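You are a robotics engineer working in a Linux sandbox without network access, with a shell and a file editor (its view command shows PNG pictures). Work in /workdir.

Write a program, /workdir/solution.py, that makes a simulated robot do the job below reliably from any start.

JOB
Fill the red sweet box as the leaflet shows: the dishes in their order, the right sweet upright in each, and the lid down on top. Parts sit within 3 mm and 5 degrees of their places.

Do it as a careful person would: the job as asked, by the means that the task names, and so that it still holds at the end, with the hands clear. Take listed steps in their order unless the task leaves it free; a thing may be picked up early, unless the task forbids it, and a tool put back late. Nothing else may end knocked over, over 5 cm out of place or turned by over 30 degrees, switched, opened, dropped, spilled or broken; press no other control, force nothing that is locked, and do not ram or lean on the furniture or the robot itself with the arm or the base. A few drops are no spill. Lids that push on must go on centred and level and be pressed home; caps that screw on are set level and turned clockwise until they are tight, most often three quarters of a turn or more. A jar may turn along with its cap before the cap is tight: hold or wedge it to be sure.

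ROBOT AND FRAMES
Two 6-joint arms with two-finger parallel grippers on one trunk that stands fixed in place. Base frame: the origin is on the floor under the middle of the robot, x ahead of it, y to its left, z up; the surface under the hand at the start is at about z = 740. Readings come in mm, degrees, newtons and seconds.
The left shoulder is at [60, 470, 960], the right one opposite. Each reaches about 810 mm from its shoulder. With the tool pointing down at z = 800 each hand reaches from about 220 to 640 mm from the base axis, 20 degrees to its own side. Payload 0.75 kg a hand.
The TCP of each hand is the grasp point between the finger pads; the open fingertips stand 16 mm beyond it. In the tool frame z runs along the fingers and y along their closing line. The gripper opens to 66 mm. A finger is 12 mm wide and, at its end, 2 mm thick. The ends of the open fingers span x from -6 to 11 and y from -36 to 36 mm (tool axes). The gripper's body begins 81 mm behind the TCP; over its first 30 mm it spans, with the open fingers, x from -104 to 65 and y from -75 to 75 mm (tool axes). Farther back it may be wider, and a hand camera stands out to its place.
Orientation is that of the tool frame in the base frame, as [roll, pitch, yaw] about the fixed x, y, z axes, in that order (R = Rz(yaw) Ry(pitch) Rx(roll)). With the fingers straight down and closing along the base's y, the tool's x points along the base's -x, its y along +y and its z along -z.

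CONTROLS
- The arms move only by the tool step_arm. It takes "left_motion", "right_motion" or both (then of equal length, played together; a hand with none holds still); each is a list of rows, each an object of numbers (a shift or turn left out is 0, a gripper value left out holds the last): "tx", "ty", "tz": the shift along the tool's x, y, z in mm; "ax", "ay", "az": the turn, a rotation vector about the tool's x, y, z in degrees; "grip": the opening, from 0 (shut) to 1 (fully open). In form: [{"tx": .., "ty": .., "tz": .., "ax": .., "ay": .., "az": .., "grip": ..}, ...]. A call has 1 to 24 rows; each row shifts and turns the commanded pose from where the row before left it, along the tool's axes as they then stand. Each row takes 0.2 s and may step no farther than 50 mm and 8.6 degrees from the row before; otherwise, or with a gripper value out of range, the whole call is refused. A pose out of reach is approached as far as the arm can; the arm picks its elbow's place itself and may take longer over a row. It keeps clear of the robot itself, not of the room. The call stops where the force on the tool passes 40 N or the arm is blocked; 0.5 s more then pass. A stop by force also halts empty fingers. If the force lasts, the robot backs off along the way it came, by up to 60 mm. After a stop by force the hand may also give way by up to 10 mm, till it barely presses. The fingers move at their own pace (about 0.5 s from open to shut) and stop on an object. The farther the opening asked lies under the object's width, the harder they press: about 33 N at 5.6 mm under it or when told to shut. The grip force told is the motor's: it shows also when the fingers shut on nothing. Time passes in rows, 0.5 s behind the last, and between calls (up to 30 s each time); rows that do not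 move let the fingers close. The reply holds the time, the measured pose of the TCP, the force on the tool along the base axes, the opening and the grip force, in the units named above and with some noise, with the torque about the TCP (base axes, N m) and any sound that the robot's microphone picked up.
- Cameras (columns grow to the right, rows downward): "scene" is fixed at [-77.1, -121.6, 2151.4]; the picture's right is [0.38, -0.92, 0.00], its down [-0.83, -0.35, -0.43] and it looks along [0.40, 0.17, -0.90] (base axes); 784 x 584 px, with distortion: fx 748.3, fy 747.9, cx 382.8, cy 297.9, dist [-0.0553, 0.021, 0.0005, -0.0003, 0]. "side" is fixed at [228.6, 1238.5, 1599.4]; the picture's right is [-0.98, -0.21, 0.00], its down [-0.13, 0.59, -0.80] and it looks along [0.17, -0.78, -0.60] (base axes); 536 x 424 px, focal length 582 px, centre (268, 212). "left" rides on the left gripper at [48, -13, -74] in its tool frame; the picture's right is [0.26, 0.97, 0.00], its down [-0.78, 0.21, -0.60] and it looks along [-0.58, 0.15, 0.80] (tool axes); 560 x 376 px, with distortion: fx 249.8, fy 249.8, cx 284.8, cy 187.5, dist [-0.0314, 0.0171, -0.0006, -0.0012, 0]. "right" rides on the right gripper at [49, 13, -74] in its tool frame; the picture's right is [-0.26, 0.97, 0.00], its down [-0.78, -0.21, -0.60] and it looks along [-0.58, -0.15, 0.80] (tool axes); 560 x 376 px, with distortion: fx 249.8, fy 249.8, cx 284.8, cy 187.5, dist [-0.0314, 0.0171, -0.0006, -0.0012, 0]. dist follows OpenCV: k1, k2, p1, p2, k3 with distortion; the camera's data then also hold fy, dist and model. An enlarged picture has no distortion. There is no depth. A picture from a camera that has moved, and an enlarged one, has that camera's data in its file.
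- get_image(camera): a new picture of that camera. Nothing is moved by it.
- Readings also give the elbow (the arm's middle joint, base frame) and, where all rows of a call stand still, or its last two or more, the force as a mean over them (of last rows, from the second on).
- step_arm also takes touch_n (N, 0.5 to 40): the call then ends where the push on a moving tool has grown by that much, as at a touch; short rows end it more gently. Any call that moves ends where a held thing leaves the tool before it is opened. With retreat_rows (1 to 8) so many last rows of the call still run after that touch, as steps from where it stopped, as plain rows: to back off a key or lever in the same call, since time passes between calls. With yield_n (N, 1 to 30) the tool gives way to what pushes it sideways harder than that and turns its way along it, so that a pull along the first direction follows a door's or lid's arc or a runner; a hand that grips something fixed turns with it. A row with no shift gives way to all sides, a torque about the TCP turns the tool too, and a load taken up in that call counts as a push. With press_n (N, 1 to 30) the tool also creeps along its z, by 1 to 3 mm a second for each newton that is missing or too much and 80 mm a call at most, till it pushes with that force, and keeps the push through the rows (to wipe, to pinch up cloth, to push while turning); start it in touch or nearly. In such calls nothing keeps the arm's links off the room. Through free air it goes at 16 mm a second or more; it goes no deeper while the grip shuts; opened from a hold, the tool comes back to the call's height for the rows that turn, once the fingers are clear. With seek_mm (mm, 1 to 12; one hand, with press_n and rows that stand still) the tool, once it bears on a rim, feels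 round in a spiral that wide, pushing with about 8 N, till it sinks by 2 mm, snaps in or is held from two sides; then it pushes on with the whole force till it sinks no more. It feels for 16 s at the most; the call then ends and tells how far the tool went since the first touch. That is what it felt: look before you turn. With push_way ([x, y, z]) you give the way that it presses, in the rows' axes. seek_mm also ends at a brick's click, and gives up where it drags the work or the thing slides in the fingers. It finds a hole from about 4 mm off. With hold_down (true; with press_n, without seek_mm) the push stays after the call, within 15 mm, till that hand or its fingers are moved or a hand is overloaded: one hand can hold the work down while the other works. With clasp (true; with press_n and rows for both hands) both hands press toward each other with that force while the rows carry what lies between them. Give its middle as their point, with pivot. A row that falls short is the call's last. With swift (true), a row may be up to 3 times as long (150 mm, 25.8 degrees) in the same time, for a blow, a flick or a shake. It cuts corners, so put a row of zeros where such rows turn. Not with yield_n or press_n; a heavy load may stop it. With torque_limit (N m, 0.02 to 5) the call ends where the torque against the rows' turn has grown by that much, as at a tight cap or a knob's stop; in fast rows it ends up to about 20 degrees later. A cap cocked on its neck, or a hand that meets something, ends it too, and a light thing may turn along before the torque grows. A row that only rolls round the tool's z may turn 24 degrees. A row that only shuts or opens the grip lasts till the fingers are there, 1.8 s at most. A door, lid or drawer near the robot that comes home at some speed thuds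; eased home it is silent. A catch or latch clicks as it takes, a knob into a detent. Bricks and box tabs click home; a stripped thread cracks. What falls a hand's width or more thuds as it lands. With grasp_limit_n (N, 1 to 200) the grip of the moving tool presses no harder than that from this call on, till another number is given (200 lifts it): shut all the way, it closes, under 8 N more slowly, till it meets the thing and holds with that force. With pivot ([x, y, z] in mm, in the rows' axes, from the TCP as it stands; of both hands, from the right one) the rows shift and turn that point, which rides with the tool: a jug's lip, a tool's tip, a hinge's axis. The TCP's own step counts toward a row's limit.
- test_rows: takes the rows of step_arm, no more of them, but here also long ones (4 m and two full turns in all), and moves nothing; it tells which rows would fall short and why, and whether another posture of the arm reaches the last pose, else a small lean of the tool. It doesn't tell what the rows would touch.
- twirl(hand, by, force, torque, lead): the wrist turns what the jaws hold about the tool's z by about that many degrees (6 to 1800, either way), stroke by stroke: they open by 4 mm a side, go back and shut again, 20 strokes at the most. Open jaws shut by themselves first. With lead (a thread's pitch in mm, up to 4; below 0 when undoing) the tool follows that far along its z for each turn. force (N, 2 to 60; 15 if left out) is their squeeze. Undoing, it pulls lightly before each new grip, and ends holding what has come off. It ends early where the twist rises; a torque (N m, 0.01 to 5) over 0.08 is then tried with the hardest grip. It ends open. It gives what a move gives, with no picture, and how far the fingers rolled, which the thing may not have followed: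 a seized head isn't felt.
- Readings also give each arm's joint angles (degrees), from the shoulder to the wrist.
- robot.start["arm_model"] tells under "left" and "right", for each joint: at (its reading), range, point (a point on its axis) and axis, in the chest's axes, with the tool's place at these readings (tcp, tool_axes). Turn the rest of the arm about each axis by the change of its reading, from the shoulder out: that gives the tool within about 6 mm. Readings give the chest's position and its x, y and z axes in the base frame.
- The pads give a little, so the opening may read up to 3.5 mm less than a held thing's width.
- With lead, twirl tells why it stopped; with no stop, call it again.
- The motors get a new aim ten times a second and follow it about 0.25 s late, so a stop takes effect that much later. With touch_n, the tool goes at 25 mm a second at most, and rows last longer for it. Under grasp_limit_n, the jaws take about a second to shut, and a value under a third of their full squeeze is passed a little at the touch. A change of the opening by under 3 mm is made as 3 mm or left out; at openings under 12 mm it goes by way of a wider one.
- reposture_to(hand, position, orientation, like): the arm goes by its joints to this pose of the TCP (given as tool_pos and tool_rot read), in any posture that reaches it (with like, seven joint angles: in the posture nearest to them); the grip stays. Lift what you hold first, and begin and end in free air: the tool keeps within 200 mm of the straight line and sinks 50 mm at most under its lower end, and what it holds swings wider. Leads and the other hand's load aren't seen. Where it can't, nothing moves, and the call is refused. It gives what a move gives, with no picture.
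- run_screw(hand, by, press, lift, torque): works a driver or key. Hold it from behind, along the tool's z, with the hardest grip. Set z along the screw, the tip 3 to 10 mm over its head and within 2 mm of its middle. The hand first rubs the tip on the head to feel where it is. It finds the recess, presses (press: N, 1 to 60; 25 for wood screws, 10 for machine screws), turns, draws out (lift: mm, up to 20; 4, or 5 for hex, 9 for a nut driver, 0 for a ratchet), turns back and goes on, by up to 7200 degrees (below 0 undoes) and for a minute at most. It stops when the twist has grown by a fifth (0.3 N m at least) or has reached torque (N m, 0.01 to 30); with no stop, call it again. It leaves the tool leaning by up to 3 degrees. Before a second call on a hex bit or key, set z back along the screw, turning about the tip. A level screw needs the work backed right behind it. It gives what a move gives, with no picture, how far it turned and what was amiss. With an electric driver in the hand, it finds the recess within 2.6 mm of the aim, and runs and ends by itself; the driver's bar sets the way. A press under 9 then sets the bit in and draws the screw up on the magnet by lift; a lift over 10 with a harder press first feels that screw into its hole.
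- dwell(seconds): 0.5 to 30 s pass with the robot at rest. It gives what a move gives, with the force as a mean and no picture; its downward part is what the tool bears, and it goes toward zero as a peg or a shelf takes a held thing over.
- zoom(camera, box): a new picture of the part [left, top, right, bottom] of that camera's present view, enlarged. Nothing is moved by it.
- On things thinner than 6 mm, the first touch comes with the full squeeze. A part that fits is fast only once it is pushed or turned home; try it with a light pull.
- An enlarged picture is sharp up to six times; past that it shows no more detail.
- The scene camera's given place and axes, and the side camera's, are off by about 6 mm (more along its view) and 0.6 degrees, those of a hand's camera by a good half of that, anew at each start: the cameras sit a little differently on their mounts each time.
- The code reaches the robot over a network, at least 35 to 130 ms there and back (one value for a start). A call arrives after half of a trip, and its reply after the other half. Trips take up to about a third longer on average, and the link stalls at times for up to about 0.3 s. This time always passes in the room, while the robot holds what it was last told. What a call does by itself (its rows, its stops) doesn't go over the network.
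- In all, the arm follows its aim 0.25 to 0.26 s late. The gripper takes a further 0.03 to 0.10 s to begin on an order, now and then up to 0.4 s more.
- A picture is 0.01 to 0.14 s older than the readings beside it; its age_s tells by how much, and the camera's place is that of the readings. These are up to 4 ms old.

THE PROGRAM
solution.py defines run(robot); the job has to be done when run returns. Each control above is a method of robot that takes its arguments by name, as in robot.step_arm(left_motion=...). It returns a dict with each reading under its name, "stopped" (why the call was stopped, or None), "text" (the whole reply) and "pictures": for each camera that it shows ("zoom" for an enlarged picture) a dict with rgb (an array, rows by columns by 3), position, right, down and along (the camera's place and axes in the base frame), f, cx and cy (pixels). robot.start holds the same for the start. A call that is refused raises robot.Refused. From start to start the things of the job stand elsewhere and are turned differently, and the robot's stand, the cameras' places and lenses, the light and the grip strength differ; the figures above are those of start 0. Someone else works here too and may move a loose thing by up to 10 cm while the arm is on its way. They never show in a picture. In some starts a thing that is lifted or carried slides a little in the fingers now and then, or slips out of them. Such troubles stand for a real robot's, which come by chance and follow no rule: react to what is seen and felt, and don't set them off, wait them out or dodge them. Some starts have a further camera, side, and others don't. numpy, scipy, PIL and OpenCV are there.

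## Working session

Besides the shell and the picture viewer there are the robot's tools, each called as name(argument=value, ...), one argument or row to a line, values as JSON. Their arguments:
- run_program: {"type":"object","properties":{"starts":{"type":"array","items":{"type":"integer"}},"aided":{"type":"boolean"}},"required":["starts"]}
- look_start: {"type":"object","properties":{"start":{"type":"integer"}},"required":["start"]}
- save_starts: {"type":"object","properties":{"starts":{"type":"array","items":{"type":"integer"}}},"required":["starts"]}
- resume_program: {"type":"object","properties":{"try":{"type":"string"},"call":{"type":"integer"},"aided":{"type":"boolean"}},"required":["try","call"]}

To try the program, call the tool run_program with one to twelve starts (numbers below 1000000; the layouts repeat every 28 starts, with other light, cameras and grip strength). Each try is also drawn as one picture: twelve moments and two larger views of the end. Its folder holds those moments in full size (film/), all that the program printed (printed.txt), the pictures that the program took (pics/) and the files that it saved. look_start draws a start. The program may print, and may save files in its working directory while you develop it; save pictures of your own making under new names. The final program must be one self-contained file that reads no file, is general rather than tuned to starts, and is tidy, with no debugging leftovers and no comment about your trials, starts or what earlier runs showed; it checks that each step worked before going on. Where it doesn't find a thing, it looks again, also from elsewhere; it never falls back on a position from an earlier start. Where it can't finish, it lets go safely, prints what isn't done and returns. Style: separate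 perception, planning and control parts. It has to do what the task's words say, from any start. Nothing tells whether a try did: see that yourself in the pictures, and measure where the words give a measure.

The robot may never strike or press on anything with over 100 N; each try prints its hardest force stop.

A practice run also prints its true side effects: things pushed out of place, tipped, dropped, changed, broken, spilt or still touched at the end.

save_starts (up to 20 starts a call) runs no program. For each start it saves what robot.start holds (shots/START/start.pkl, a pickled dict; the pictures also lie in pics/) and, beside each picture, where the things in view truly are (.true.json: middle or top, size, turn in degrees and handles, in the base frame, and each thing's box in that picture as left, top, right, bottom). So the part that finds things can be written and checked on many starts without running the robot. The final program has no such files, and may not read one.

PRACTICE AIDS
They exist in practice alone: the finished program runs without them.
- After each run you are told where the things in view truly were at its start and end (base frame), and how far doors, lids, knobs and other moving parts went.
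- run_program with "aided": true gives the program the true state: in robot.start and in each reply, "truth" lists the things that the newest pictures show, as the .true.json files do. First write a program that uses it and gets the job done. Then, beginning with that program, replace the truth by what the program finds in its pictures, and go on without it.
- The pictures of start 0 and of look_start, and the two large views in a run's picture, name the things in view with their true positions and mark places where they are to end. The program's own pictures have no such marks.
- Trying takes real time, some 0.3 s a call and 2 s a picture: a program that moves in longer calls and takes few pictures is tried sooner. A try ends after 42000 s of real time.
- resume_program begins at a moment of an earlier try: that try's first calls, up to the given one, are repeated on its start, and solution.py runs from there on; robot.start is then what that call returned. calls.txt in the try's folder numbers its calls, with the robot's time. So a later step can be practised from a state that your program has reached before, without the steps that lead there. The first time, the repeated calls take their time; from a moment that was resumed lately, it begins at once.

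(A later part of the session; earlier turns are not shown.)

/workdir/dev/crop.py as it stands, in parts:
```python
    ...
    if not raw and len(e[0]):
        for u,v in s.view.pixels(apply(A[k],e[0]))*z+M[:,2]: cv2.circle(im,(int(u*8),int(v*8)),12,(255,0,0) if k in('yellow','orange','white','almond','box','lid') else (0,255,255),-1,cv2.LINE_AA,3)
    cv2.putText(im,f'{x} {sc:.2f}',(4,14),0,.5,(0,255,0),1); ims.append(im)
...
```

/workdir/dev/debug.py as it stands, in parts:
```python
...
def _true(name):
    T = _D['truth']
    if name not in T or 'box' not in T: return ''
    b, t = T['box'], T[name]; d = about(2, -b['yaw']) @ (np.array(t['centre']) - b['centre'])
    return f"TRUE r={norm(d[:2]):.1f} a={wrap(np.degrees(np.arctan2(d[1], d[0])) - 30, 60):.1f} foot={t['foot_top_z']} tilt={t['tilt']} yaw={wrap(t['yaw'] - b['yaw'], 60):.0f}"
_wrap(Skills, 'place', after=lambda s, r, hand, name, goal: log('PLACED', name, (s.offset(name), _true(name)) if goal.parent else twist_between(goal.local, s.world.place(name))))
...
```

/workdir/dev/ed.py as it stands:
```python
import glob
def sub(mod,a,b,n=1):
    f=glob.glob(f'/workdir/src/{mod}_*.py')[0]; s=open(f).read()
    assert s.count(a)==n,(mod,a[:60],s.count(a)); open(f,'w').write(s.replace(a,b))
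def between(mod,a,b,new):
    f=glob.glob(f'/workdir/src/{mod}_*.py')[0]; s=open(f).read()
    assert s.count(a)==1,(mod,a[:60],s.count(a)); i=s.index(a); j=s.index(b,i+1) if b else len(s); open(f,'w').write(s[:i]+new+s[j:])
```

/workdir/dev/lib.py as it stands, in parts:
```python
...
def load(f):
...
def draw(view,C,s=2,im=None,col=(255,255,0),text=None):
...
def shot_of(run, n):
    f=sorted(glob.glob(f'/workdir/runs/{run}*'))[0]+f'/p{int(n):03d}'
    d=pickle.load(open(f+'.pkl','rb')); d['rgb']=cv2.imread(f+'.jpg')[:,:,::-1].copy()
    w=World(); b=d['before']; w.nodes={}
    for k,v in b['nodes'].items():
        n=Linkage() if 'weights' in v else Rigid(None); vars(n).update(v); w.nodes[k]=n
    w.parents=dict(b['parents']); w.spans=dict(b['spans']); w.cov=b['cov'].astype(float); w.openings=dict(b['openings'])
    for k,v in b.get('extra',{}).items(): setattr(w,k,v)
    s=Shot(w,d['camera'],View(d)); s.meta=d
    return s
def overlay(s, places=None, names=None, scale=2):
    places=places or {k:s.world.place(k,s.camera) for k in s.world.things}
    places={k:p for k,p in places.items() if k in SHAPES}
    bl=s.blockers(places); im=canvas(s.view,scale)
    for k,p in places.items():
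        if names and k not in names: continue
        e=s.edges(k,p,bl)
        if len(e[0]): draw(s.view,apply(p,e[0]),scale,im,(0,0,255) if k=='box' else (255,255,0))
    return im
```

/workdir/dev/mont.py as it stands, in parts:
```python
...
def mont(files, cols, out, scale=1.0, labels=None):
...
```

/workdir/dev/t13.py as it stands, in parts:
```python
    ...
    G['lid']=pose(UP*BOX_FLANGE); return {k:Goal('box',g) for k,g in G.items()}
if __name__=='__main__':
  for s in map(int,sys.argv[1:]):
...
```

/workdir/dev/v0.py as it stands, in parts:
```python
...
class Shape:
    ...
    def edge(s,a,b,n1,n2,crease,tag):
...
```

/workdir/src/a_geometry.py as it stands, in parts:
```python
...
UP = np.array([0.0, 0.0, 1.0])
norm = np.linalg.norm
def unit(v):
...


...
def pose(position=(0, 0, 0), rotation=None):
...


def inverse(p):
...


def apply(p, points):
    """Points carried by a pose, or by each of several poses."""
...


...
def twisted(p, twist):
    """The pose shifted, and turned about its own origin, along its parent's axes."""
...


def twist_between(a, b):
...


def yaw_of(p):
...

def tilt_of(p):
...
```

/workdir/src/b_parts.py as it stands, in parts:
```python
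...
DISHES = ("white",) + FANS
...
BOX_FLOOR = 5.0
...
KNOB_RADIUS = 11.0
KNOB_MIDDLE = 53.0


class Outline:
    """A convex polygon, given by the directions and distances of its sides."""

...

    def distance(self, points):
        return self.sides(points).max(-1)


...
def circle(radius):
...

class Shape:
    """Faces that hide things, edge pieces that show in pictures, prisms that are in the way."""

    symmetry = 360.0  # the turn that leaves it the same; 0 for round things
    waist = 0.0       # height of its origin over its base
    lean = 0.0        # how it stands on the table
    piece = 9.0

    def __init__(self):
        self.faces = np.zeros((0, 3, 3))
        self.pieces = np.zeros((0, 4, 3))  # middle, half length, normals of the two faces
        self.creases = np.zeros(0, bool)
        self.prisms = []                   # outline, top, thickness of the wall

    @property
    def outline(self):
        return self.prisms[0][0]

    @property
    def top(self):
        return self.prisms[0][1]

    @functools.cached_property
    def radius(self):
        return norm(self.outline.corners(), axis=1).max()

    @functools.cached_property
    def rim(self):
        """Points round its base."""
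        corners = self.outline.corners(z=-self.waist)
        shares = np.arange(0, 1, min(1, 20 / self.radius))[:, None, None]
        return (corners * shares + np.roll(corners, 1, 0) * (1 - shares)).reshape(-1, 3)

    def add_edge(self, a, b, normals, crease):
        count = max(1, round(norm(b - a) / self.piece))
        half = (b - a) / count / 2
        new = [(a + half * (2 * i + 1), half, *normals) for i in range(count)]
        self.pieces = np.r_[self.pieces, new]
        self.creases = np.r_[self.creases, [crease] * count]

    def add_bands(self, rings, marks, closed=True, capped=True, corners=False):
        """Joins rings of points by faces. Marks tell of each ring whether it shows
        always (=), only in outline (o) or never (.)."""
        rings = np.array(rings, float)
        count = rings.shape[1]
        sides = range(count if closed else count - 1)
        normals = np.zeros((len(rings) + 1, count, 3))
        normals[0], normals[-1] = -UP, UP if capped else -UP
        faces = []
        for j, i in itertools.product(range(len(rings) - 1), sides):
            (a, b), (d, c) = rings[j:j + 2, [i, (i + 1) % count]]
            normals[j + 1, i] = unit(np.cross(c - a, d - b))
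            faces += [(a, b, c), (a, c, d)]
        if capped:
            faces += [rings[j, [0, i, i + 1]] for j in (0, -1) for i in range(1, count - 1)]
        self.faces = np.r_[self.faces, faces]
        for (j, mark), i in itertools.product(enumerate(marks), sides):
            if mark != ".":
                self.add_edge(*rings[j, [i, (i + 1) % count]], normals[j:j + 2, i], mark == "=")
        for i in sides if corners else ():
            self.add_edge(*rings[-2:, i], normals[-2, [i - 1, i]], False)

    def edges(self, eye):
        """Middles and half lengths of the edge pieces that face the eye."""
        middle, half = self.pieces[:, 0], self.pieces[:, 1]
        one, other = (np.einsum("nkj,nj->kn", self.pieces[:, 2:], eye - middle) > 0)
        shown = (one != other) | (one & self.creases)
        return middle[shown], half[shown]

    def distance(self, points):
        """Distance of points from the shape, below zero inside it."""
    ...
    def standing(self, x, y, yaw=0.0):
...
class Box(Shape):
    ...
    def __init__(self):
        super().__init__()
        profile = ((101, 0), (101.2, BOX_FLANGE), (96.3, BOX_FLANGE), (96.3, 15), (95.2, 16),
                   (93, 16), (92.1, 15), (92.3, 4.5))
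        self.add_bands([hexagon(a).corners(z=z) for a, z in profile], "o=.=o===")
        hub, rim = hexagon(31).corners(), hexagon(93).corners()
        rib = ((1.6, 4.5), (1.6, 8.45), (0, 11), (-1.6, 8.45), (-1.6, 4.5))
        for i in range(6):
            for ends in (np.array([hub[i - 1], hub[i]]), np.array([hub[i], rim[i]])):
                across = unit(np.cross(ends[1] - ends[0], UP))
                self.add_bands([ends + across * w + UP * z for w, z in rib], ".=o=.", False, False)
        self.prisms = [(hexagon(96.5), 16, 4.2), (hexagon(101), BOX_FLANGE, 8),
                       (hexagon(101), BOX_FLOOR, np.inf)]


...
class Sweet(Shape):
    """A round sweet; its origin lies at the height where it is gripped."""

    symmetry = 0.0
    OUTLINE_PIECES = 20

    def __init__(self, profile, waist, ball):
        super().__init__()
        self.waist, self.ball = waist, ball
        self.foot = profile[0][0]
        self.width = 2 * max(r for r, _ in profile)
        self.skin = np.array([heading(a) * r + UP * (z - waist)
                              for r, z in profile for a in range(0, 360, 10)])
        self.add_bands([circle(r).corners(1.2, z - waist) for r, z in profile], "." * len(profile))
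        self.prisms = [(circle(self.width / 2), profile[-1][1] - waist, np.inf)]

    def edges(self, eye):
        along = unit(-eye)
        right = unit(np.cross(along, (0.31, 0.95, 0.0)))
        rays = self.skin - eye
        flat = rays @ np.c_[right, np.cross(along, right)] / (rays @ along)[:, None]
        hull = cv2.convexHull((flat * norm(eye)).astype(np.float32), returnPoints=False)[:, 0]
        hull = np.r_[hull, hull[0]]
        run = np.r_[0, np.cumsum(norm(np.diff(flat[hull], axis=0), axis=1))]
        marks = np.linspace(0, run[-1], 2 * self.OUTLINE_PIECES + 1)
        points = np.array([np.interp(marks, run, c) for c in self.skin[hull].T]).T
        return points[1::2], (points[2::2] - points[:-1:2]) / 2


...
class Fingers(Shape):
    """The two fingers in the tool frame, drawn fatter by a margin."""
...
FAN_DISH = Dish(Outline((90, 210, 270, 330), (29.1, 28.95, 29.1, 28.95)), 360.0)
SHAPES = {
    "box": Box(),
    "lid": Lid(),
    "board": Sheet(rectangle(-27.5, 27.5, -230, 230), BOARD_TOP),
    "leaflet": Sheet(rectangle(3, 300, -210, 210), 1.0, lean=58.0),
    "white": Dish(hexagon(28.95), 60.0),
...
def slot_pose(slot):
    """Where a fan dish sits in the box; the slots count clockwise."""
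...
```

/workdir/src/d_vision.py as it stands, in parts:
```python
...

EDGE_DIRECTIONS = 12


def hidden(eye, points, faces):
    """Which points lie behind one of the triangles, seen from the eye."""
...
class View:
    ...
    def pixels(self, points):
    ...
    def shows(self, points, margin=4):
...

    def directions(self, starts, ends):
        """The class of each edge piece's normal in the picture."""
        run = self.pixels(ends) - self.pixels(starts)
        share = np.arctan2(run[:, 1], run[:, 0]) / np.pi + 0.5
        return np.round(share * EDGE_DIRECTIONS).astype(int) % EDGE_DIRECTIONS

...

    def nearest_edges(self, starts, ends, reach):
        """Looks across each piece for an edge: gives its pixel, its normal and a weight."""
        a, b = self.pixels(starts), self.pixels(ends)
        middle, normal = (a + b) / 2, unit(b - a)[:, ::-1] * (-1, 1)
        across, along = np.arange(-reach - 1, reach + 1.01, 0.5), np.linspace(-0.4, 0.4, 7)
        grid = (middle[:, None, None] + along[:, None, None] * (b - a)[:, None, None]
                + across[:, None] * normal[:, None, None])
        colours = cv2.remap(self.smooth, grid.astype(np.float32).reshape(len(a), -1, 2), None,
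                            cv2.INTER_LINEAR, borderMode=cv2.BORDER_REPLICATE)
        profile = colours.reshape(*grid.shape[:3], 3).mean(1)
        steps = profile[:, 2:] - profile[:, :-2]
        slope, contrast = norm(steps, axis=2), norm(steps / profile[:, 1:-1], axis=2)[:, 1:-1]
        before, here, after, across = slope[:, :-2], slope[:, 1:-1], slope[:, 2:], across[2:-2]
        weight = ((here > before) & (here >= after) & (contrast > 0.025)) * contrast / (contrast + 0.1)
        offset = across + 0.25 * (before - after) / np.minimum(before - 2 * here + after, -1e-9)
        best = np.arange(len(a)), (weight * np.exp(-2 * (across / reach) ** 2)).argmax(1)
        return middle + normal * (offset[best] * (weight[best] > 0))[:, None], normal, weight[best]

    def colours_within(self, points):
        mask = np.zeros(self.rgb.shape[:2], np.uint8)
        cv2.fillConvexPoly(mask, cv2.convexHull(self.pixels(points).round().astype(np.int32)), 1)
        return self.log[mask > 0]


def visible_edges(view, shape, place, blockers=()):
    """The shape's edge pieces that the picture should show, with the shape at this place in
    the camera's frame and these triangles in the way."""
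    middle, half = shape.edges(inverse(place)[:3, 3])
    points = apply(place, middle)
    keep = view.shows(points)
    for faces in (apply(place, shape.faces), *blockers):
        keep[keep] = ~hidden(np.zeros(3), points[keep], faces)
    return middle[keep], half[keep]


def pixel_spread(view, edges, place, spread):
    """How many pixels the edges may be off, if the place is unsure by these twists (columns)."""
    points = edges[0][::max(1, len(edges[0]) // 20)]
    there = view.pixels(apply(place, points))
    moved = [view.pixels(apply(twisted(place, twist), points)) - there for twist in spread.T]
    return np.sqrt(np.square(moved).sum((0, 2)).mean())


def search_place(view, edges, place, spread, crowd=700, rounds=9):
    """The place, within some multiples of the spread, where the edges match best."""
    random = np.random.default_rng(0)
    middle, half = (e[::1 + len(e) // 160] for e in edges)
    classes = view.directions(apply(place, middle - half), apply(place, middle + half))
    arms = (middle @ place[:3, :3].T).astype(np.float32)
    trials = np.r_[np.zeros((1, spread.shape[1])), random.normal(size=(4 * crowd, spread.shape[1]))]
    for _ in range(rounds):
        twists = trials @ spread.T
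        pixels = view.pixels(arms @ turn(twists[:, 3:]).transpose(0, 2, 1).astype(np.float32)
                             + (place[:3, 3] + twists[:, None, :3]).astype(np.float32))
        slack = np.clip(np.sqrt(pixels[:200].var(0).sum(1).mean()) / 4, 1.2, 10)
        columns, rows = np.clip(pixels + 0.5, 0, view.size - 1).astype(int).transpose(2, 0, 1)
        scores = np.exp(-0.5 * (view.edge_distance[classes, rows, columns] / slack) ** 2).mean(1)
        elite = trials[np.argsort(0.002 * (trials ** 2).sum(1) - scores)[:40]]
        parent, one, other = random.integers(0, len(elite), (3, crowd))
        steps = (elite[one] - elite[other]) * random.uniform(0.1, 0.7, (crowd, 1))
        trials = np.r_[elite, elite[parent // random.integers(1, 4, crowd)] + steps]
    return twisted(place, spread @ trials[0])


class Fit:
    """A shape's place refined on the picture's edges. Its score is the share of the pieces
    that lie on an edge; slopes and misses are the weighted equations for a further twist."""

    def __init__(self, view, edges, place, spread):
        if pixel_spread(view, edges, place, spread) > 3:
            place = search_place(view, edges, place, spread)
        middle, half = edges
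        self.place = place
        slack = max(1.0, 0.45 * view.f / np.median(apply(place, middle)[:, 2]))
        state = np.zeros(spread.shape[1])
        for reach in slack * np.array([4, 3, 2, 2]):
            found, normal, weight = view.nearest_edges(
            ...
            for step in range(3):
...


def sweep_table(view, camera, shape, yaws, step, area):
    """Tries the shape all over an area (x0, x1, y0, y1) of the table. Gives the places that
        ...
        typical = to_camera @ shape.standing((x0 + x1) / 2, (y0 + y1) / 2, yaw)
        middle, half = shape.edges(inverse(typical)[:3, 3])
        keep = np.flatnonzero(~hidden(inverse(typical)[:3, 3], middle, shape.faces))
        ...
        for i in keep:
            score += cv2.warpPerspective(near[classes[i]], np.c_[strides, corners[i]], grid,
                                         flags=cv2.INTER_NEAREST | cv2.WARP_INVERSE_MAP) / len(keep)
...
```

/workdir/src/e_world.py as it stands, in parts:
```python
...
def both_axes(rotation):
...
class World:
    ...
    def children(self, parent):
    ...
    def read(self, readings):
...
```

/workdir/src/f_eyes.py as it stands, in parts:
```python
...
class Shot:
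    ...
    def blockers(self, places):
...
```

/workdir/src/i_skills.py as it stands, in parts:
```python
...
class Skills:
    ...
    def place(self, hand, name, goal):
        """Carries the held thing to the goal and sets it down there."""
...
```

View /workdir/dev/m1.png

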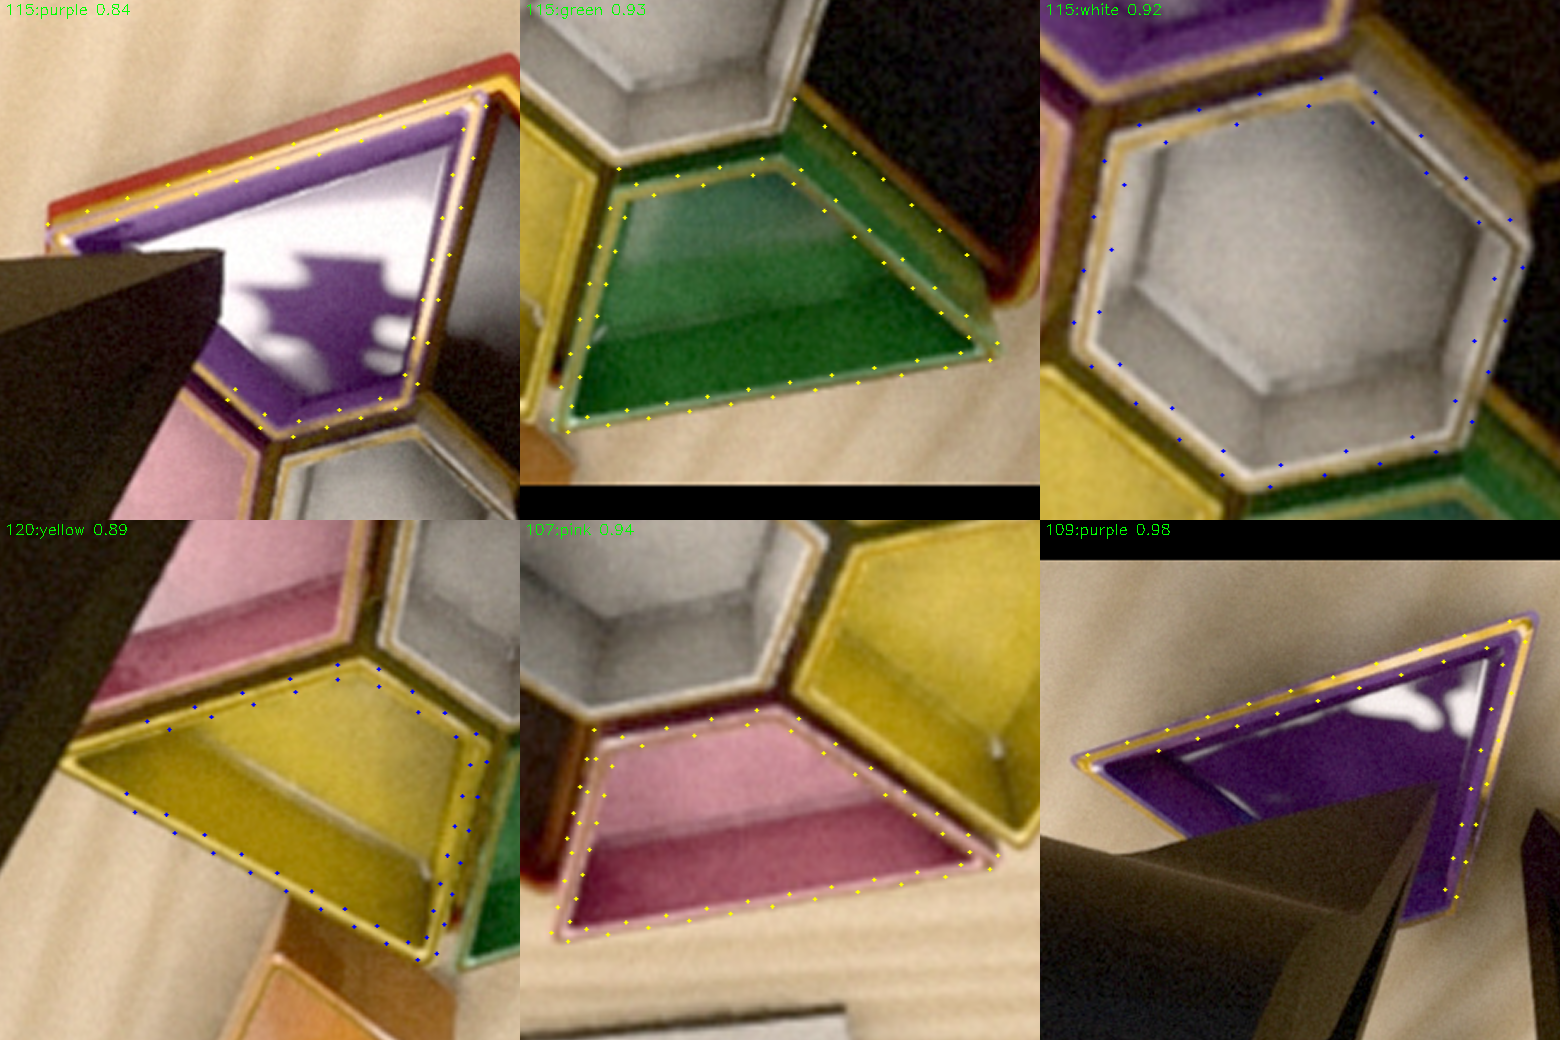

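```bash
cd /workdir && cp -r src dev/src_011 && cd dev && cat > e.py <<'EOF'
from ed import *
between('b','class Shape:','    symmetry = 360.0  #','''class Edges:
    """Short straight pieces of edge. The sign tells how surely the side to a piece's right,
    seen from above, is the brighter (above zero) or the darker one."""

    def __init__(self, ends, signs=0.0):
        self.ends = np.reshape(ends, (-1, 2, 3))
        self.signs = np.zeros(len(self.ends)) + signs
        self.middles = self.ends.mean(1)

    @classmethod
    def joined(cls, parts):
        return cls(np.vstack([part.ends for part in parts]), np.hstack([part.signs for part in parts]))

    def __len__(self):
        return len(self.ends)

    def __getitem__(self, choice):
        return Edges(self.ends[choice], self.signs[choice])

    def moved(self, place):
        return Edges(apply(place, self.ends), self.signs)


class Shape:
    """Faces that hide things, edge pieces that show in pictures, prisms that are in the way."""

''')
sub('b','''        self.pieces = np.zeros((0, 4, 3))  # middle, half length, normals of the two faces
        self.creases = np.zeros(0, bool)
''','''        self.pieces = np.zeros((0, 4, 3))  # the two ends, the normals of the two faces
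        self.marks = np.zeros((0, 2))      # whether it always shows, its sign
''')
between('b','    def add_edge(self','        rings = np.array(rings, float)','''    def add_edge(self, a, b, normals, mark):
        points = np.linspace(a, b, 1 + max(1, round(norm(b - a) / self.piece)))
        self.pieces = np.r_[self.pieces, [(*ends, *normals) for ends in itertools.pairwise(points)]]
        self.marks = np.r_[self.marks, [MARKS[mark]] * (len(points) - 1)]

    def add_bands(self, rings, marks, closed=True, capped=True, corners=False):
        """Joins rings of points by faces; each ring has a mark, or a dot if it never shows."""
''')
sub('b','normals[j:j + 2, i], mark == "=")','normals[j:j + 2, i], mark)')
sub('b','normals[-2, [i - 1, i]], False)','normals[-2, [i - 1, i]], "o")')
between('b','        """Middles and half lengths of the edge','    def distance(self, points):\n        """Distance','''        """The edge pieces that face the eye."""
        one, other = np.einsum("nkj,nj->kn", self.pieces[:, 2:], eye - self.pieces[:, 0]) > 0
        return Edges(self.pieces[:, :2], self.marks[:, 1])[(one != other) | (one & (self.marks[:, 0] > 0))]

''')
sub('b','''        marks = np.linspace(0, run[-1], 2 * self.OUTLINE_PIECES + 1)''','''        marks = np.linspace(0, run[-1], self.OUTLINE_PIECES + 1)''')
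sub('b','''        return points[1::2], (points[2::2] - points[:-1:2]) / 2''','''        return Edges(np.stack([points[:-1], points[1:]], 1))''')
sub('b','OUTLINE_PIECES = 20','OUTLINE_PIECES = 24')
sub('b','''KNOB_MIDDLE = 53.0
''','''KNOB_MIDDLE = 53.0

# An edge shows in outline only (o), always (=), or always and brighter outside (+) or inside (-).
MARKS = {"o": (0, 0.0), "=": (1, 0.0), "+": (1, 0.75), "-": (1, -0.75)}
''')
sub('b','"o=.=o==="','"o=.=o+++"')
sub('b','".=o=."','".-o+."')
sub('b','"oo==."','"oo=+."')

between('d','    def directions(self','    @functools.cached_property\n    def edge_distance','''    def directions(self, edges):
        """The class of each edge piece's normal in the picture."""
        run = np.diff(self.pixels(edges.ends), axis=1)[:, 0]
        share = np.arctan2(run[:, 1], run[:, 0]) / np.pi + 0.5
        return np.round(share * EDGE_DIRECTIONS).astype(int) % EDGE_DIRECTIONS

''')
between('d','    def nearest_edges(','    def colours_within','''    def steps_across(self, edges, reach):
        """Looks across each piece: gives its normal, and the offsets and weights of the
        clearest steps in colour."""
        a, b = self.pixels(edges.ends).transpose(1, 0, 2)
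        normal = unit(b - a)[:, ::-1] * (-1, 1)
        across, along = np.arange(-reach - 1, reach + 1.01, 0.5), np.linspace(0.08, 0.92, 9)
        grid = (a[:, None, None] + along[:, None, None] * (b - a)[:, None, None]
                + across[:, None] * normal[:, None, None])
        colours = cv2.remap(self.smooth, grid.astype(np.float32).reshape(len(a), -1, 2), None,
                            cv2.INTER_LINEAR, borderMode=cv2.BORDER_REPLICATE)
        profile = colours.reshape(*grid.shape[:3], 3).mean(1)
        steps = profile[:, 2:] - profile[:, :-2]
        slope, contrast = norm(steps, axis=2), norm(steps / profile[:, 1:-1], axis=2)[:, 1:-1]
        before, here, after = slope[:, :-2], slope[:, 1:-1], slope[:, 2:]
        offsets = across[2:-2] + np.clip(0.25 * (before - after) / np.minimum(before - 2 * here + after, -1e-9), -1, 1)
        weights = ((here > before) & (here >= after)) / (1 + (CLEAR_STEP / (contrast + 1e-6)) ** 2)
        weights *= 1 - np.maximum(-np.sign(steps[:, 1:-1, 0]) * edges.signs[:, None], 0)
        best = np.arange(len(a))[:, None], np.argsort(-weights, axis=1)[:, :2 + int(reach / 2)]
        return normal, offsets[best], weights[best]

''')
sub('d','EDGE_DIRECTIONS = 12\n','EDGE_DIRECTIONS = 12\nCLEAR_STEP = 0.11  # the relative change of colour over a pixel that counts as half an edge\n')
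between('d','    middle, half = shape.edges(inverse(place)[:3, 3])','    there = view.pixels','''    edges = shape.edges(inverse(place)[:3, 3])
    points = apply(place, edges.middles)
    keep = view.shows(points)
    for faces in (apply(place, shape.faces), *blockers):
        keep[keep] = ~hidden(np.zeros(3), points[keep], faces)
    return edges[keep]


def pixel_spread(view, edges, place, spread):
    """How many pixels the edges may be off, if the place is unsure by these twists (columns)."""
    points = edges.middles[::max(1, len(edges) // 20)]
''')
between('d','    middle, half = (e[::1 + len(e) // 160]','    trials = np.r_[np.zeros','''    edges = edges[::1 + len(edges) // 160]
    classes = view.directions(edges.moved(place))
    arms = (edges.middles @ place[:3, :3].T).astype(np.float32)
''')
between('d','class Fit:','def sweep_table','''def match_steps(slopes, offsets, weights, states, widths):
    """Draws each state to where its pieces lie on steps; gives the states, and for each
    piece its miss and how well it matches."""
    squares = np.einsum("ni,nj->nij", slopes, slopes).reshape(len(slopes), -1)
    size = slopes.shape[1]
    for width in (*widths, None):
        misses = offsets - (states @ slopes.T).astype(np.float32)[..., None]
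        matches = weights / (1 + (misses / (width or widths[-1])) ** 2) ** 2
        best = matches.argmax(2)[..., None]
        misses, matches = (np.take_along_axis(values, best, 2)[..., 0] for values in (misses, matches))
        if width:
            pull = matches * 2 / width ** 2
            states = states + np.linalg.solve((pull @ squares).reshape(-1, size, size) + np.eye(size),
                                              ((pull * misses) @ slopes - states)[..., None])[..., 0]
    return states, misses, matches


P = dict(prior=0.006, crowd=80, widths=(3, 2.2, 1.7, 1.4, 1.4), final=1.4, amb=0.02)


class Fit:
    """A shape's place refined on the picture's edges, from many starts within the spread.
    Its score is the share of the pieces that lie on an edge; slopes and misses are the weighted
    equations for a further twist, and rivals are the twists to places that match nearly as well."""

    def __init__(self, view, edges, place, spread):
        self.view, self.edges, self.place = view, edges, place
        self.slack = max(1.0, 0.45 * view.f / np.median(apply(place, edges.middles)[:, 2]))
        doubt = pixel_spread(view, edges, place, spread) / self.slack
        if doubt > 9:
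            self.place = place = search_place(view, edges, place, spread)
            spread, doubt = spread * 6 / doubt, 6
        states = np.random.default_rng(0).normal(size=(P['crowd'], spread.shape[1])) * np.linspace(0, 1.3, P['crowd'])[:, None]
        slopes, offsets, weights = self.look(3 + 1.7 * doubt)
        states, _, matches = match_steps(slopes @ spread, offsets, weights, states, P['widths'])
        merits = matches.mean(1) - P['prior'] * (states ** 2).sum(1)
        state, odds = states[merits.argmax()], np.exp((merits - merits.max()) / P['amb'])
        self.rivals = spread @ (states - state).T * np.sqrt(odds / odds.sum())
        self.place = twisted(place, spread @ state)
        slopes, offsets, weights = self.look(3)
        (state,), (misses,), (matches,) = match_steps(
            slopes @ spread, offsets + (slopes @ spread @ state)[:, None], weights, state[None], (P['final'],) * 3)
        self.place = twisted(place, spread @ state)
        trust = np.sqrt(2 * matches)
        self.slopes, self.misses, self.score = slopes * trust[:, None], misses * trust, matches.mean()

    def look(self, reach):
        """The steps across the pieces, and how far a twist moves the pieces, in slacks."""
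        edges = self.edges.moved(self.place)
        normal, offsets, weights = self.view.steps_across(edges, reach * self.slack)
        points = edges.middles
        pull = np.c_[normal, -(normal * points[:, :2]).sum(1) / points[:, 2]] * self.view.f / points[:, 2:]
        slopes = np.c_[pull, np.radians(np.cross(points - self.place[:3, 3], pull))]
        return slopes / self.slack, np.float32(offsets / self.slack), np.float32(weights)


''')
between('d','        middle, half = shape.edges(inverse(typical)','            score += cv2.warp','''        edges = shape.edges(inverse(typical)[:3, 3])
        keep = np.flatnonzero(~hidden(inverse(typical)[:3, 3], edges.middles, shape.faces))
        keep = keep[np.linspace(0, len(keep) - 1, min(len(keep), 48)).astype(int)]
        classes = view.directions(edges.moved(typical))
        corners = apply(to_camera @ shape.standing(x0, y0, yaw), edges.middles) @ view.lens.T
        for i in keep:
''')
EOF
python e.py && cat > b1.py <<'EOF'
# builds the benchmark: pictures with seated dishes, compound reference pose
from lib import *
import os
B=[]
for run in ('011_start12','011_start3','011_start7'):
    for f in sorted(glob.glob(f'/workdir/runs/{run}/p*.pkl')):
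        n=int(f[-7:-4]); d=pickle.load(open(f,'rb'))
        if d['camera']=='scene' or 'after' not in d or 'box' not in d.get('scores',{}): continue
        if d['before']['openings'][d['camera']]<60: continue
        s=shot_of(run,n); w=s.world; T=d['truth']
        names=[k for k in DISHES if k in w.children('box') and T[k]['foot_top_z']==[745,771]]
        if len(names)<3: continue
        box=d['after']['box']; loc={}
        for k in w.children('box'):
            p=w.place(k,'box')
            loc[k]=p if k not in names else pose(UP*BOX_FLOOR) if k=='white' else min((slot_pose(i) for i in range(6)),key=lambda q:norm(q[:3,3]-p[:3,3]))
        for sp in (2,.5):
            pl={k:box@p for k,p in loc.items()}; pl['box']=box; bl=s.blockers(pl)
            e=Edges.joined([s.edges(k,pl[k],bl).moved(inverse(box)@pl[k]) for k in names+['box']])
            ft=Fit(s.view,e,box,np.diag([1,1,1,.5,.5,.5])*sp); box=ft.place
        B.append(dict(run=run,n=n,box=box,loc=loc,names=names,score=ft.score))
        print(run[4:],n,len(names),len(e),round(ft.score,2),twist_between(d['after']['box'],box).round(1),end=' | ') if len(B)%6==0 else 0
pickle.dump(B,open('b1.pkl','wb')); print(len(B))
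EOF
time python b1.py
```

```text
start12 96 4 284 0.57 [ 0.3  0.  -1.  -0.1  0.1  0.3] | start12 116 5 395 0.58 [-0.   0.1 -0.2  0.4  0.3  0.1] | start12 137 7 271 0.55 [ 0.2  0.  -0.9  0.4 -0.2 -0.1] | start12 153 7 125 0.74 [ 0.1  0.1 -0.6 -0.   0.2  0.8] | start12 178 6 44 0.8 [ 0.3 -0.5  0.8 -0.1  0.1  0.8] | start12 197 7 202 0.63 [ 0.5  0.1 -0.7  0.9  1.9  1.3] | start12 219 7 127 0.68 [ 0.5  0.4 -0.3  0.4 -0.3 -0.3] | start12 246 7 155 0.58 [-0.   0.1  0.6 -1.  -0.6  0. ] | start12 277 7 269 0.44 [-1.1 -0.2 -0.8  1.2 -0.8 -0.8] | start3 84 6 217 0.52 [ 0.1  0.   0.9 -0.5 -0.3  0.3] | start3 101 6 263 0.57 [ 1.  -0.3 -0.1  0.3 -0.5 -0.2] | start7 66 3 184 0.47 [-0.6 -0.2 -0.3  0.3  0.2 -0.3] | 75
real	0m4.035s
user	0m4.789s
sys	0m0.175s
```

```bash
cd /workdir/dev && cat > e.py <<'EOF'
import re
s=open('lib.py').read()
s=s.replace("if len(e[0]): draw(s.view,apply(p,e[0]),scale,im,(0,0,255) if k=='box' else (255,255,0))","if len(e): draw(s.view,apply(p,e.middles),scale,im,(0,255,0) if k=='box' else (255,255,0))")
open('lib.py','w').write(s)
s=open('crop.py').read()
s=s.replace("len(e[0])","len(e)").replace("apply(A[k],e[0])","apply(A[k],e.middles)")
open('crop.py','w').write(s)
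EOF
python e.py; cat > b2.py <<'EOF'
from lib import *
B=pickle.load(open('b1.pkl','rb')); ims=[]
for i in map(int,sys.argv[1:]):
    b=B[i]; s=shot_of(b['run'],b['n']); pl={k:b['box']@p for k,p in b['loc'].items()}; pl['box']=b['box']
    im=overlay(s,pl,scale=1.7)
    F=apply(s.world.place(s.hand,s.camera),Fingers(s.world.openings[s.hand],1.8).faces)
    m=np.zeros(im.shape[:2],np.uint8)
    for f in F: cv2.fillConvexPoly(m,(s.view.pixels(f)*1.7).astype(np.int32),1)
    cv2.drawContours(im,cv2.findContours(m,cv2.RETR_LIST,1)[0],-1,(0,0,255),1)
    ims.append(im)
mont(ims,2,'m1.png')
EOF
python b2.py 5 11 53 71
```

```text
(no output)
```

View /workdir/dev/m1.png

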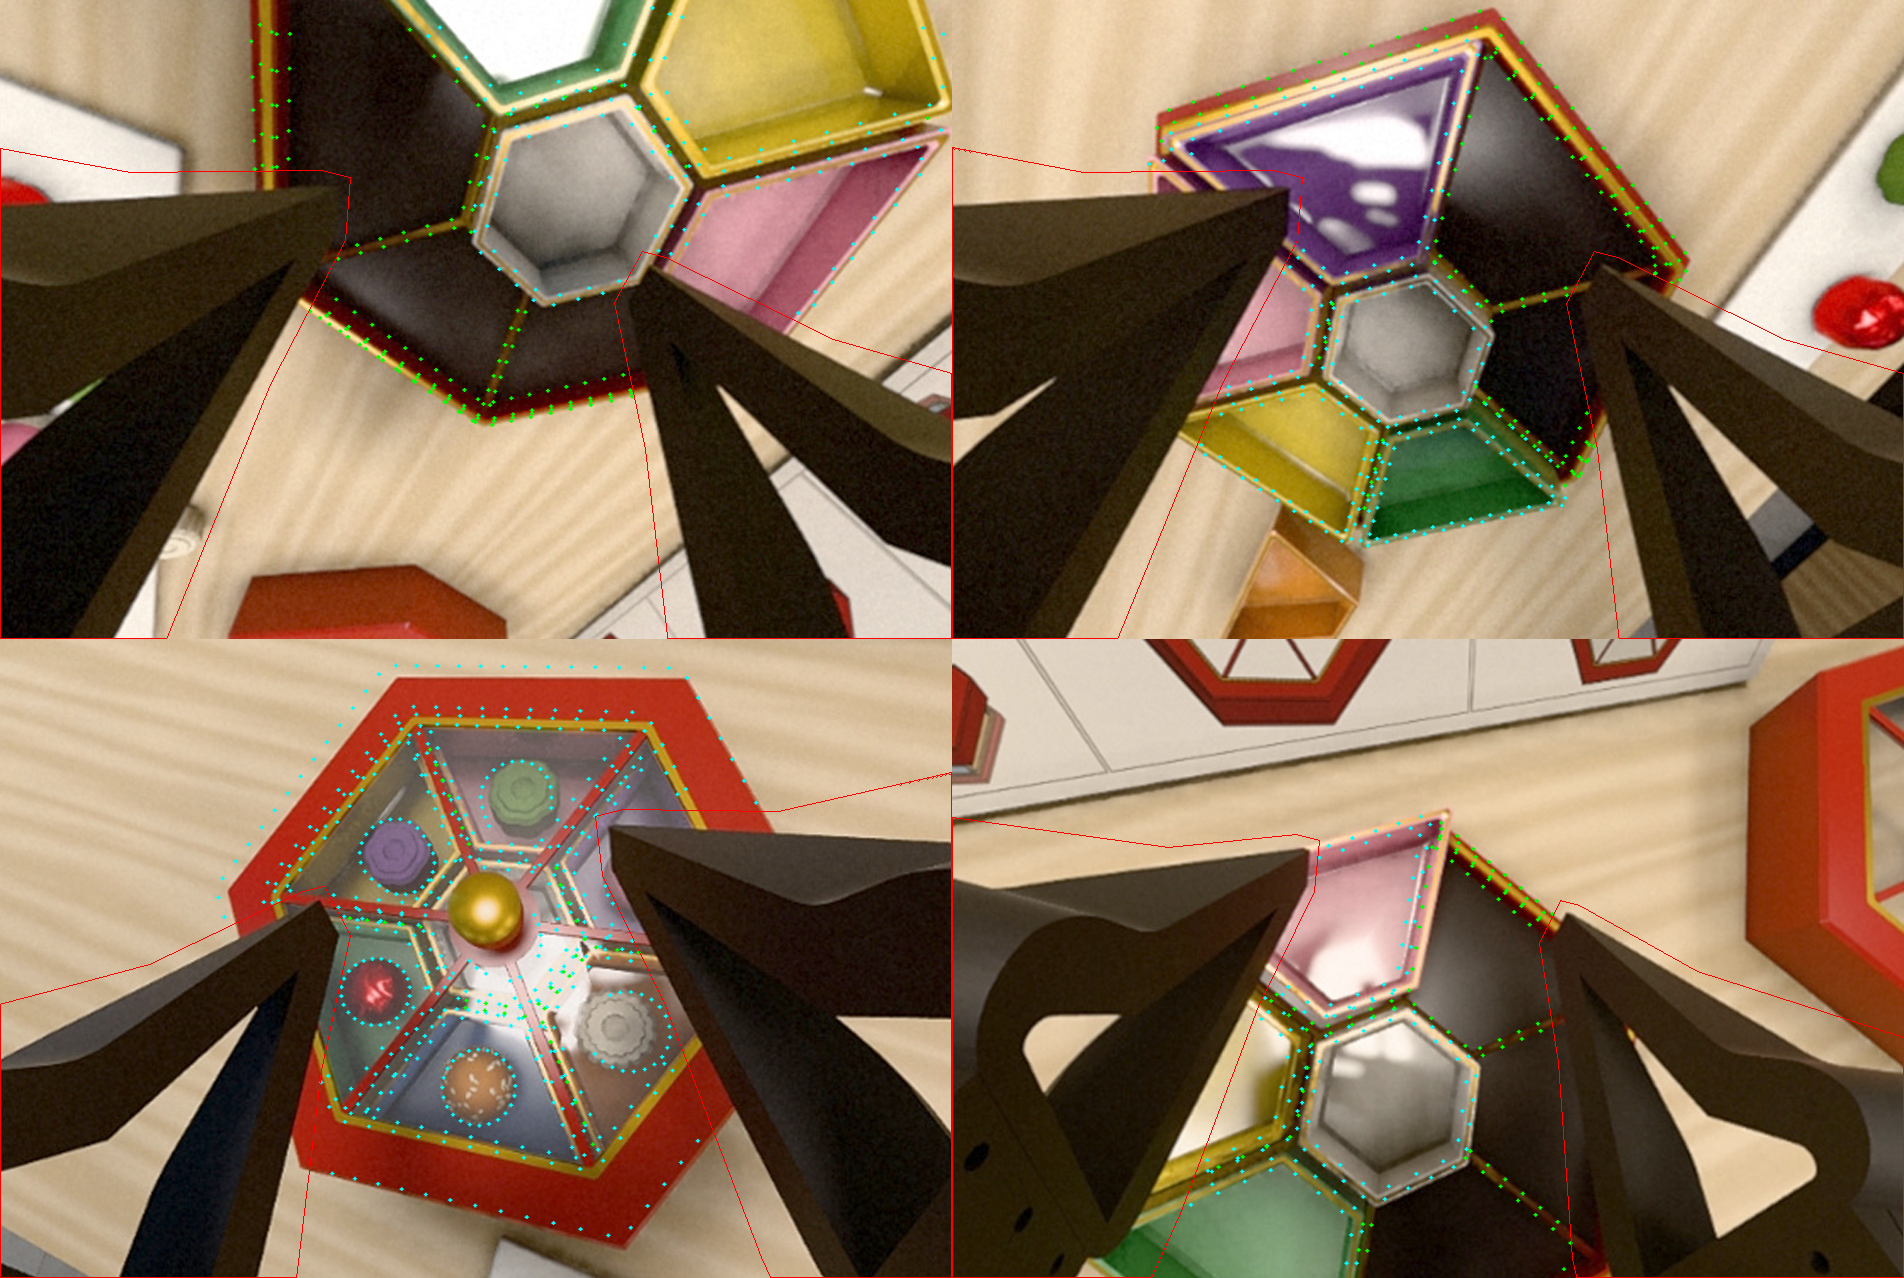

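```bash
cd /workdir/dev && cat > b3.py <<'EOF'
from lib import *
B=pickle.load(open('b1.pkl','rb')); SH=[shot_of(b['run'],b['n']) for b in B]
for s in SH: del s.view.log
def setdish(profile,marks,piece=9):
    for sh in (SHAPES['white'],FAN_DISH):
        pr=sh.prisms; Shape.__init__(sh); sh.prisms=pr; sh.piece=piece
        sh.add_bands([sh.outline.corners(i,z) for i,z in profile],marks)
CASES=[]
for i,(b,s) in enumerate(zip(B,SH)):
    if 'lid' in b['loc']: continue
    pl={k:b['box']@p for k,p in b['loc'].items()}; pl['box']=b['box']; bl=s.blockers(pl)
    for k in b['names']:
        rim=apply(pl[k],SHAPES[k].rim+UP*26); vis=s.view.shows(rim)&~hidden(np.zeros(3),rim,bl[s.hand])
        if vis.mean()>.7: CASES.append((i,k,pl[k],bl))
def bench(tag,show=False):
    rng=np.random.default_rng(1); E=[]; t=time.time()
    for i,k,ref,bl in CASES:
        s=SH[i]; st=twisted(ref,rng.normal(size=6)*1.3); e=s.edges(k,st,bl)
        f=Fit(s.view,e,st,np.eye(6)*2.0); d=inverse(ref)@f.place
        E.append([*d[:3,3],tilt_of(d),yaw_of(d),f.score,np.sqrt((f.rivals**2).sum())])
    E=np.array(E); bad=(abs(E[:,2])>1.8)|(E[:,3]>3)|(np.hypot(E[:,0],E[:,1])>2.4)
    print(f'{tag:28s} n{len(E)} bad {bad.sum():3d} xy {np.hypot(E[:,0],E[:,1]).mean():.2f} z {E[:,2].mean():.2f}+-{E[:,2].std():.2f} tilt {np.median(E[:,3]):.2f}/{np.percentile(E[:,3],90):.2f} score {E[:,5].mean():.2f} min {np.percentile(E[:,5],3):.2f} riv {E[~bad,6].mean():.1f}/{E[bad,6].mean():.1f} {1e3*(time.time()-t)/len(E):.0f}ms')
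    if show: print([(CASES[j][0],CASES[j][1],E[j,2:6].round(1).tolist()) for j in np.flatnonzero(bad)][:14])
    return E
if __name__=='__main__':
    base=((1.5,0),(.2,1.5),(0,25),(3.2,25),(3.2,3.7)); MARKS['m']=(1,-.4); MARKS['O']=(0,.6)
    for m in ('oo==.','oo=+.','oom+.','oo-+.','OO-+.','..-+.'): setdish(base,m); bench(m)
    four=((1.5,0),(.2,1.5),(0,24.7),(.7,25.3),(2.5,25.3),(3.2,24.7),(3.2,3.7))
    for m in ('OOm==+.','OO-==+.','OOm-++.','OO.==..'): setdish(four,m); bench(m)
    fl=((1.5,0),(.2,1.5),(0,25),(3.2,25),(3.0,5.6),(4.85,3.4))
    for m in ('OOm+==','OOm+=.','OOm+.=','OOm+-.'): setdish(fl,m); bench(m)
EOF
python b3.py
```

```text
oo==.                        n109 bad  30 xy 1.26 z 0.61+-1.37 tilt 0.98/2.85 score 0.73 min 0.59 riv 1.0/2.8 4ms
oo=+.                        n109 bad  20 xy 1.08 z 0.26+-1.26 tilt 0.91/2.28 score 0.72 min 0.59 riv 0.8/2.1 4ms
oom+.                        n109 bad  16 xy 1.05 z 0.44+-1.10 tilt 0.85/2.36 score 0.70 min 0.57 riv 0.7/1.7 4ms
oo-+.                        n109 bad  16 xy 1.06 z 0.41+-1.11 tilt 0.90/2.36 score 0.69 min 0.57 riv 0.7/1.6 4ms
OO-+.                        n109 bad  14 xy 1.03 z 0.56+-0.97 tilt 0.87/2.28 score 0.68 min 0.55 riv 0.6/1.2 4ms
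..-+.                        n109 bad  11 xy 0.95 z 0.39+-0.95 tilt 0.72/1.82 score 0.70 min 0.57 riv 0.5/1.0 4ms
OOm==+.                      n109 bad  20 xy 1.02 z 0.88+-0.96 tilt 1.04/2.26 score 0.61 min 0.52 riv 1.1/1.5 7ms
OO-==+.                      n109 bad  21 xy 1.06 z 0.92+-0.89 tilt 1.02/2.26 score 0.61 min 0.52 riv 1.1/1.5 6ms
OOm-++.                      n109 bad  21 xy 1.04 z 0.74+-1.05 tilt 1.02/2.28 score 0.57 min 0.49 riv 1.0/1.4 7ms
OO.==..                      n109 bad  45 xy 1.50 z 0.97+-1.33 tilt 1.28/2.59 score 0.66 min 0.53 riv 1.5/1.9 5ms
OOm+==                       n109 bad   9 xy 0.92 z 0.27+-0.86 tilt 0.69/1.77 score 0.64 min 0.54 riv 0.8/2.2 6ms
OOm+=.                       n109 bad  11 xy 0.91 z 0.32+-1.00 tilt 0.71/1.79 score 0.66 min 0.52 riv 0.9/2.0 5ms
OOm+.=                       n109 bad  11 xy 0.93 z 0.38+-0.98 tilt 0.82/2.03 score 0.67 min 0.57 riv 0.8/1.6 5ms
OOm+-.                       n109 bad  24 xy 1.19 z 0.31+-1.14 tilt 0.85/2.42 score 0.61 min 0.47 riv 0.9/1.7 5ms
```

```bash
cd /workdir/dev && cat > b4.py <<'EOF'
from b3 import *
MARKS['m']=(1,-.4); MARKS['O']=(0,.6)
fl=((1.5,0),(.2,1.5),(0,25),(3.2,25),(3.0,5.6),(4.85,3.4)); setdish(fl,'..m+==')
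us=np.arange(-22,22,.1); bins=np.arange(-66,67,3.); acc={}
for i,(b,s) in enumerate(zip(B,SH)):
    if 'lid' in b['loc']: continue
    pl={k:b['box']@p for k,p in b['loc'].items()}; pl['box']=b['box']; bl=s.blockers(pl)
    for k in b['names']:
        e=s.edges(k,pl[k],bl)
        if len(e)<25: continue
        f=Fit(s.view,e,pl[k],both_axes(pl[k][:3,:3])*(.7,.7,.2,.2,.2,1)); P_=f.place; eye=inverse(P_)[:3,3]; o=SHAPES[k].outline; C=o.corners(1.6,25)
        for w in range(len(C)):
            a,c,n=C[w],C[(w+1)%len(C)],o.normals[w]
            for t in np.linspace(.25,.75,int(norm(c-a)/3)):
                p=a+(c-a)*t; d=eye-p; phi=np.degrees(np.arctan2(-d@n,d[2])); q=n*np.cos(np.radians(phi))+UP*np.sin(np.radians(phi))
                pts=apply(P_,p+np.outer(us,q))
                if not s.view.shows(pts[[150,220,290]]).all() or hidden(np.zeros(3),pts[[150,220,290]],bl[s.hand]).any() or abs(phi)>64: continue
                col=cv2.remap(s.view.rgb,s.view.pixels(pts)[None].astype(np.float32),None,cv2.INTER_CUBIC,borderMode=cv2.BORDER_REPLICATE)[0].astype(float)
                A=acc.setdefault(k,np.zeros((len(bins),len(us),4))); wgt=(100/pts[220,2])**3
                A[np.digitize(phi,bins)-1]+=np.c_[col/col[200:240].mean()*130,np.ones(len(us))]*wgt
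ims=[]
for k,A in acc.items():
    im=np.clip(A[...,2::-1]/np.maximum(A[...,3:],1e-9),0,255).astype(np.uint8); im=cv2.resize(im,None,fx=1,fy=10,interpolation=cv2.INTER_NEAREST)
    for ins,z in fl:
        for r in range(5,im.shape[0],20):
            phi=np.radians(-66+r*.3); u=(1.6-ins)*np.cos(phi)+(z-25)*np.sin(phi); cv2.circle(im,(int(round((u+22)*10)),r),1,(0,0,255),-1)
    ims.append(im)
mont(ims,4,'m1.png',labels=list(acc))
EOF
python b4.py
```

```text
(no output)
```

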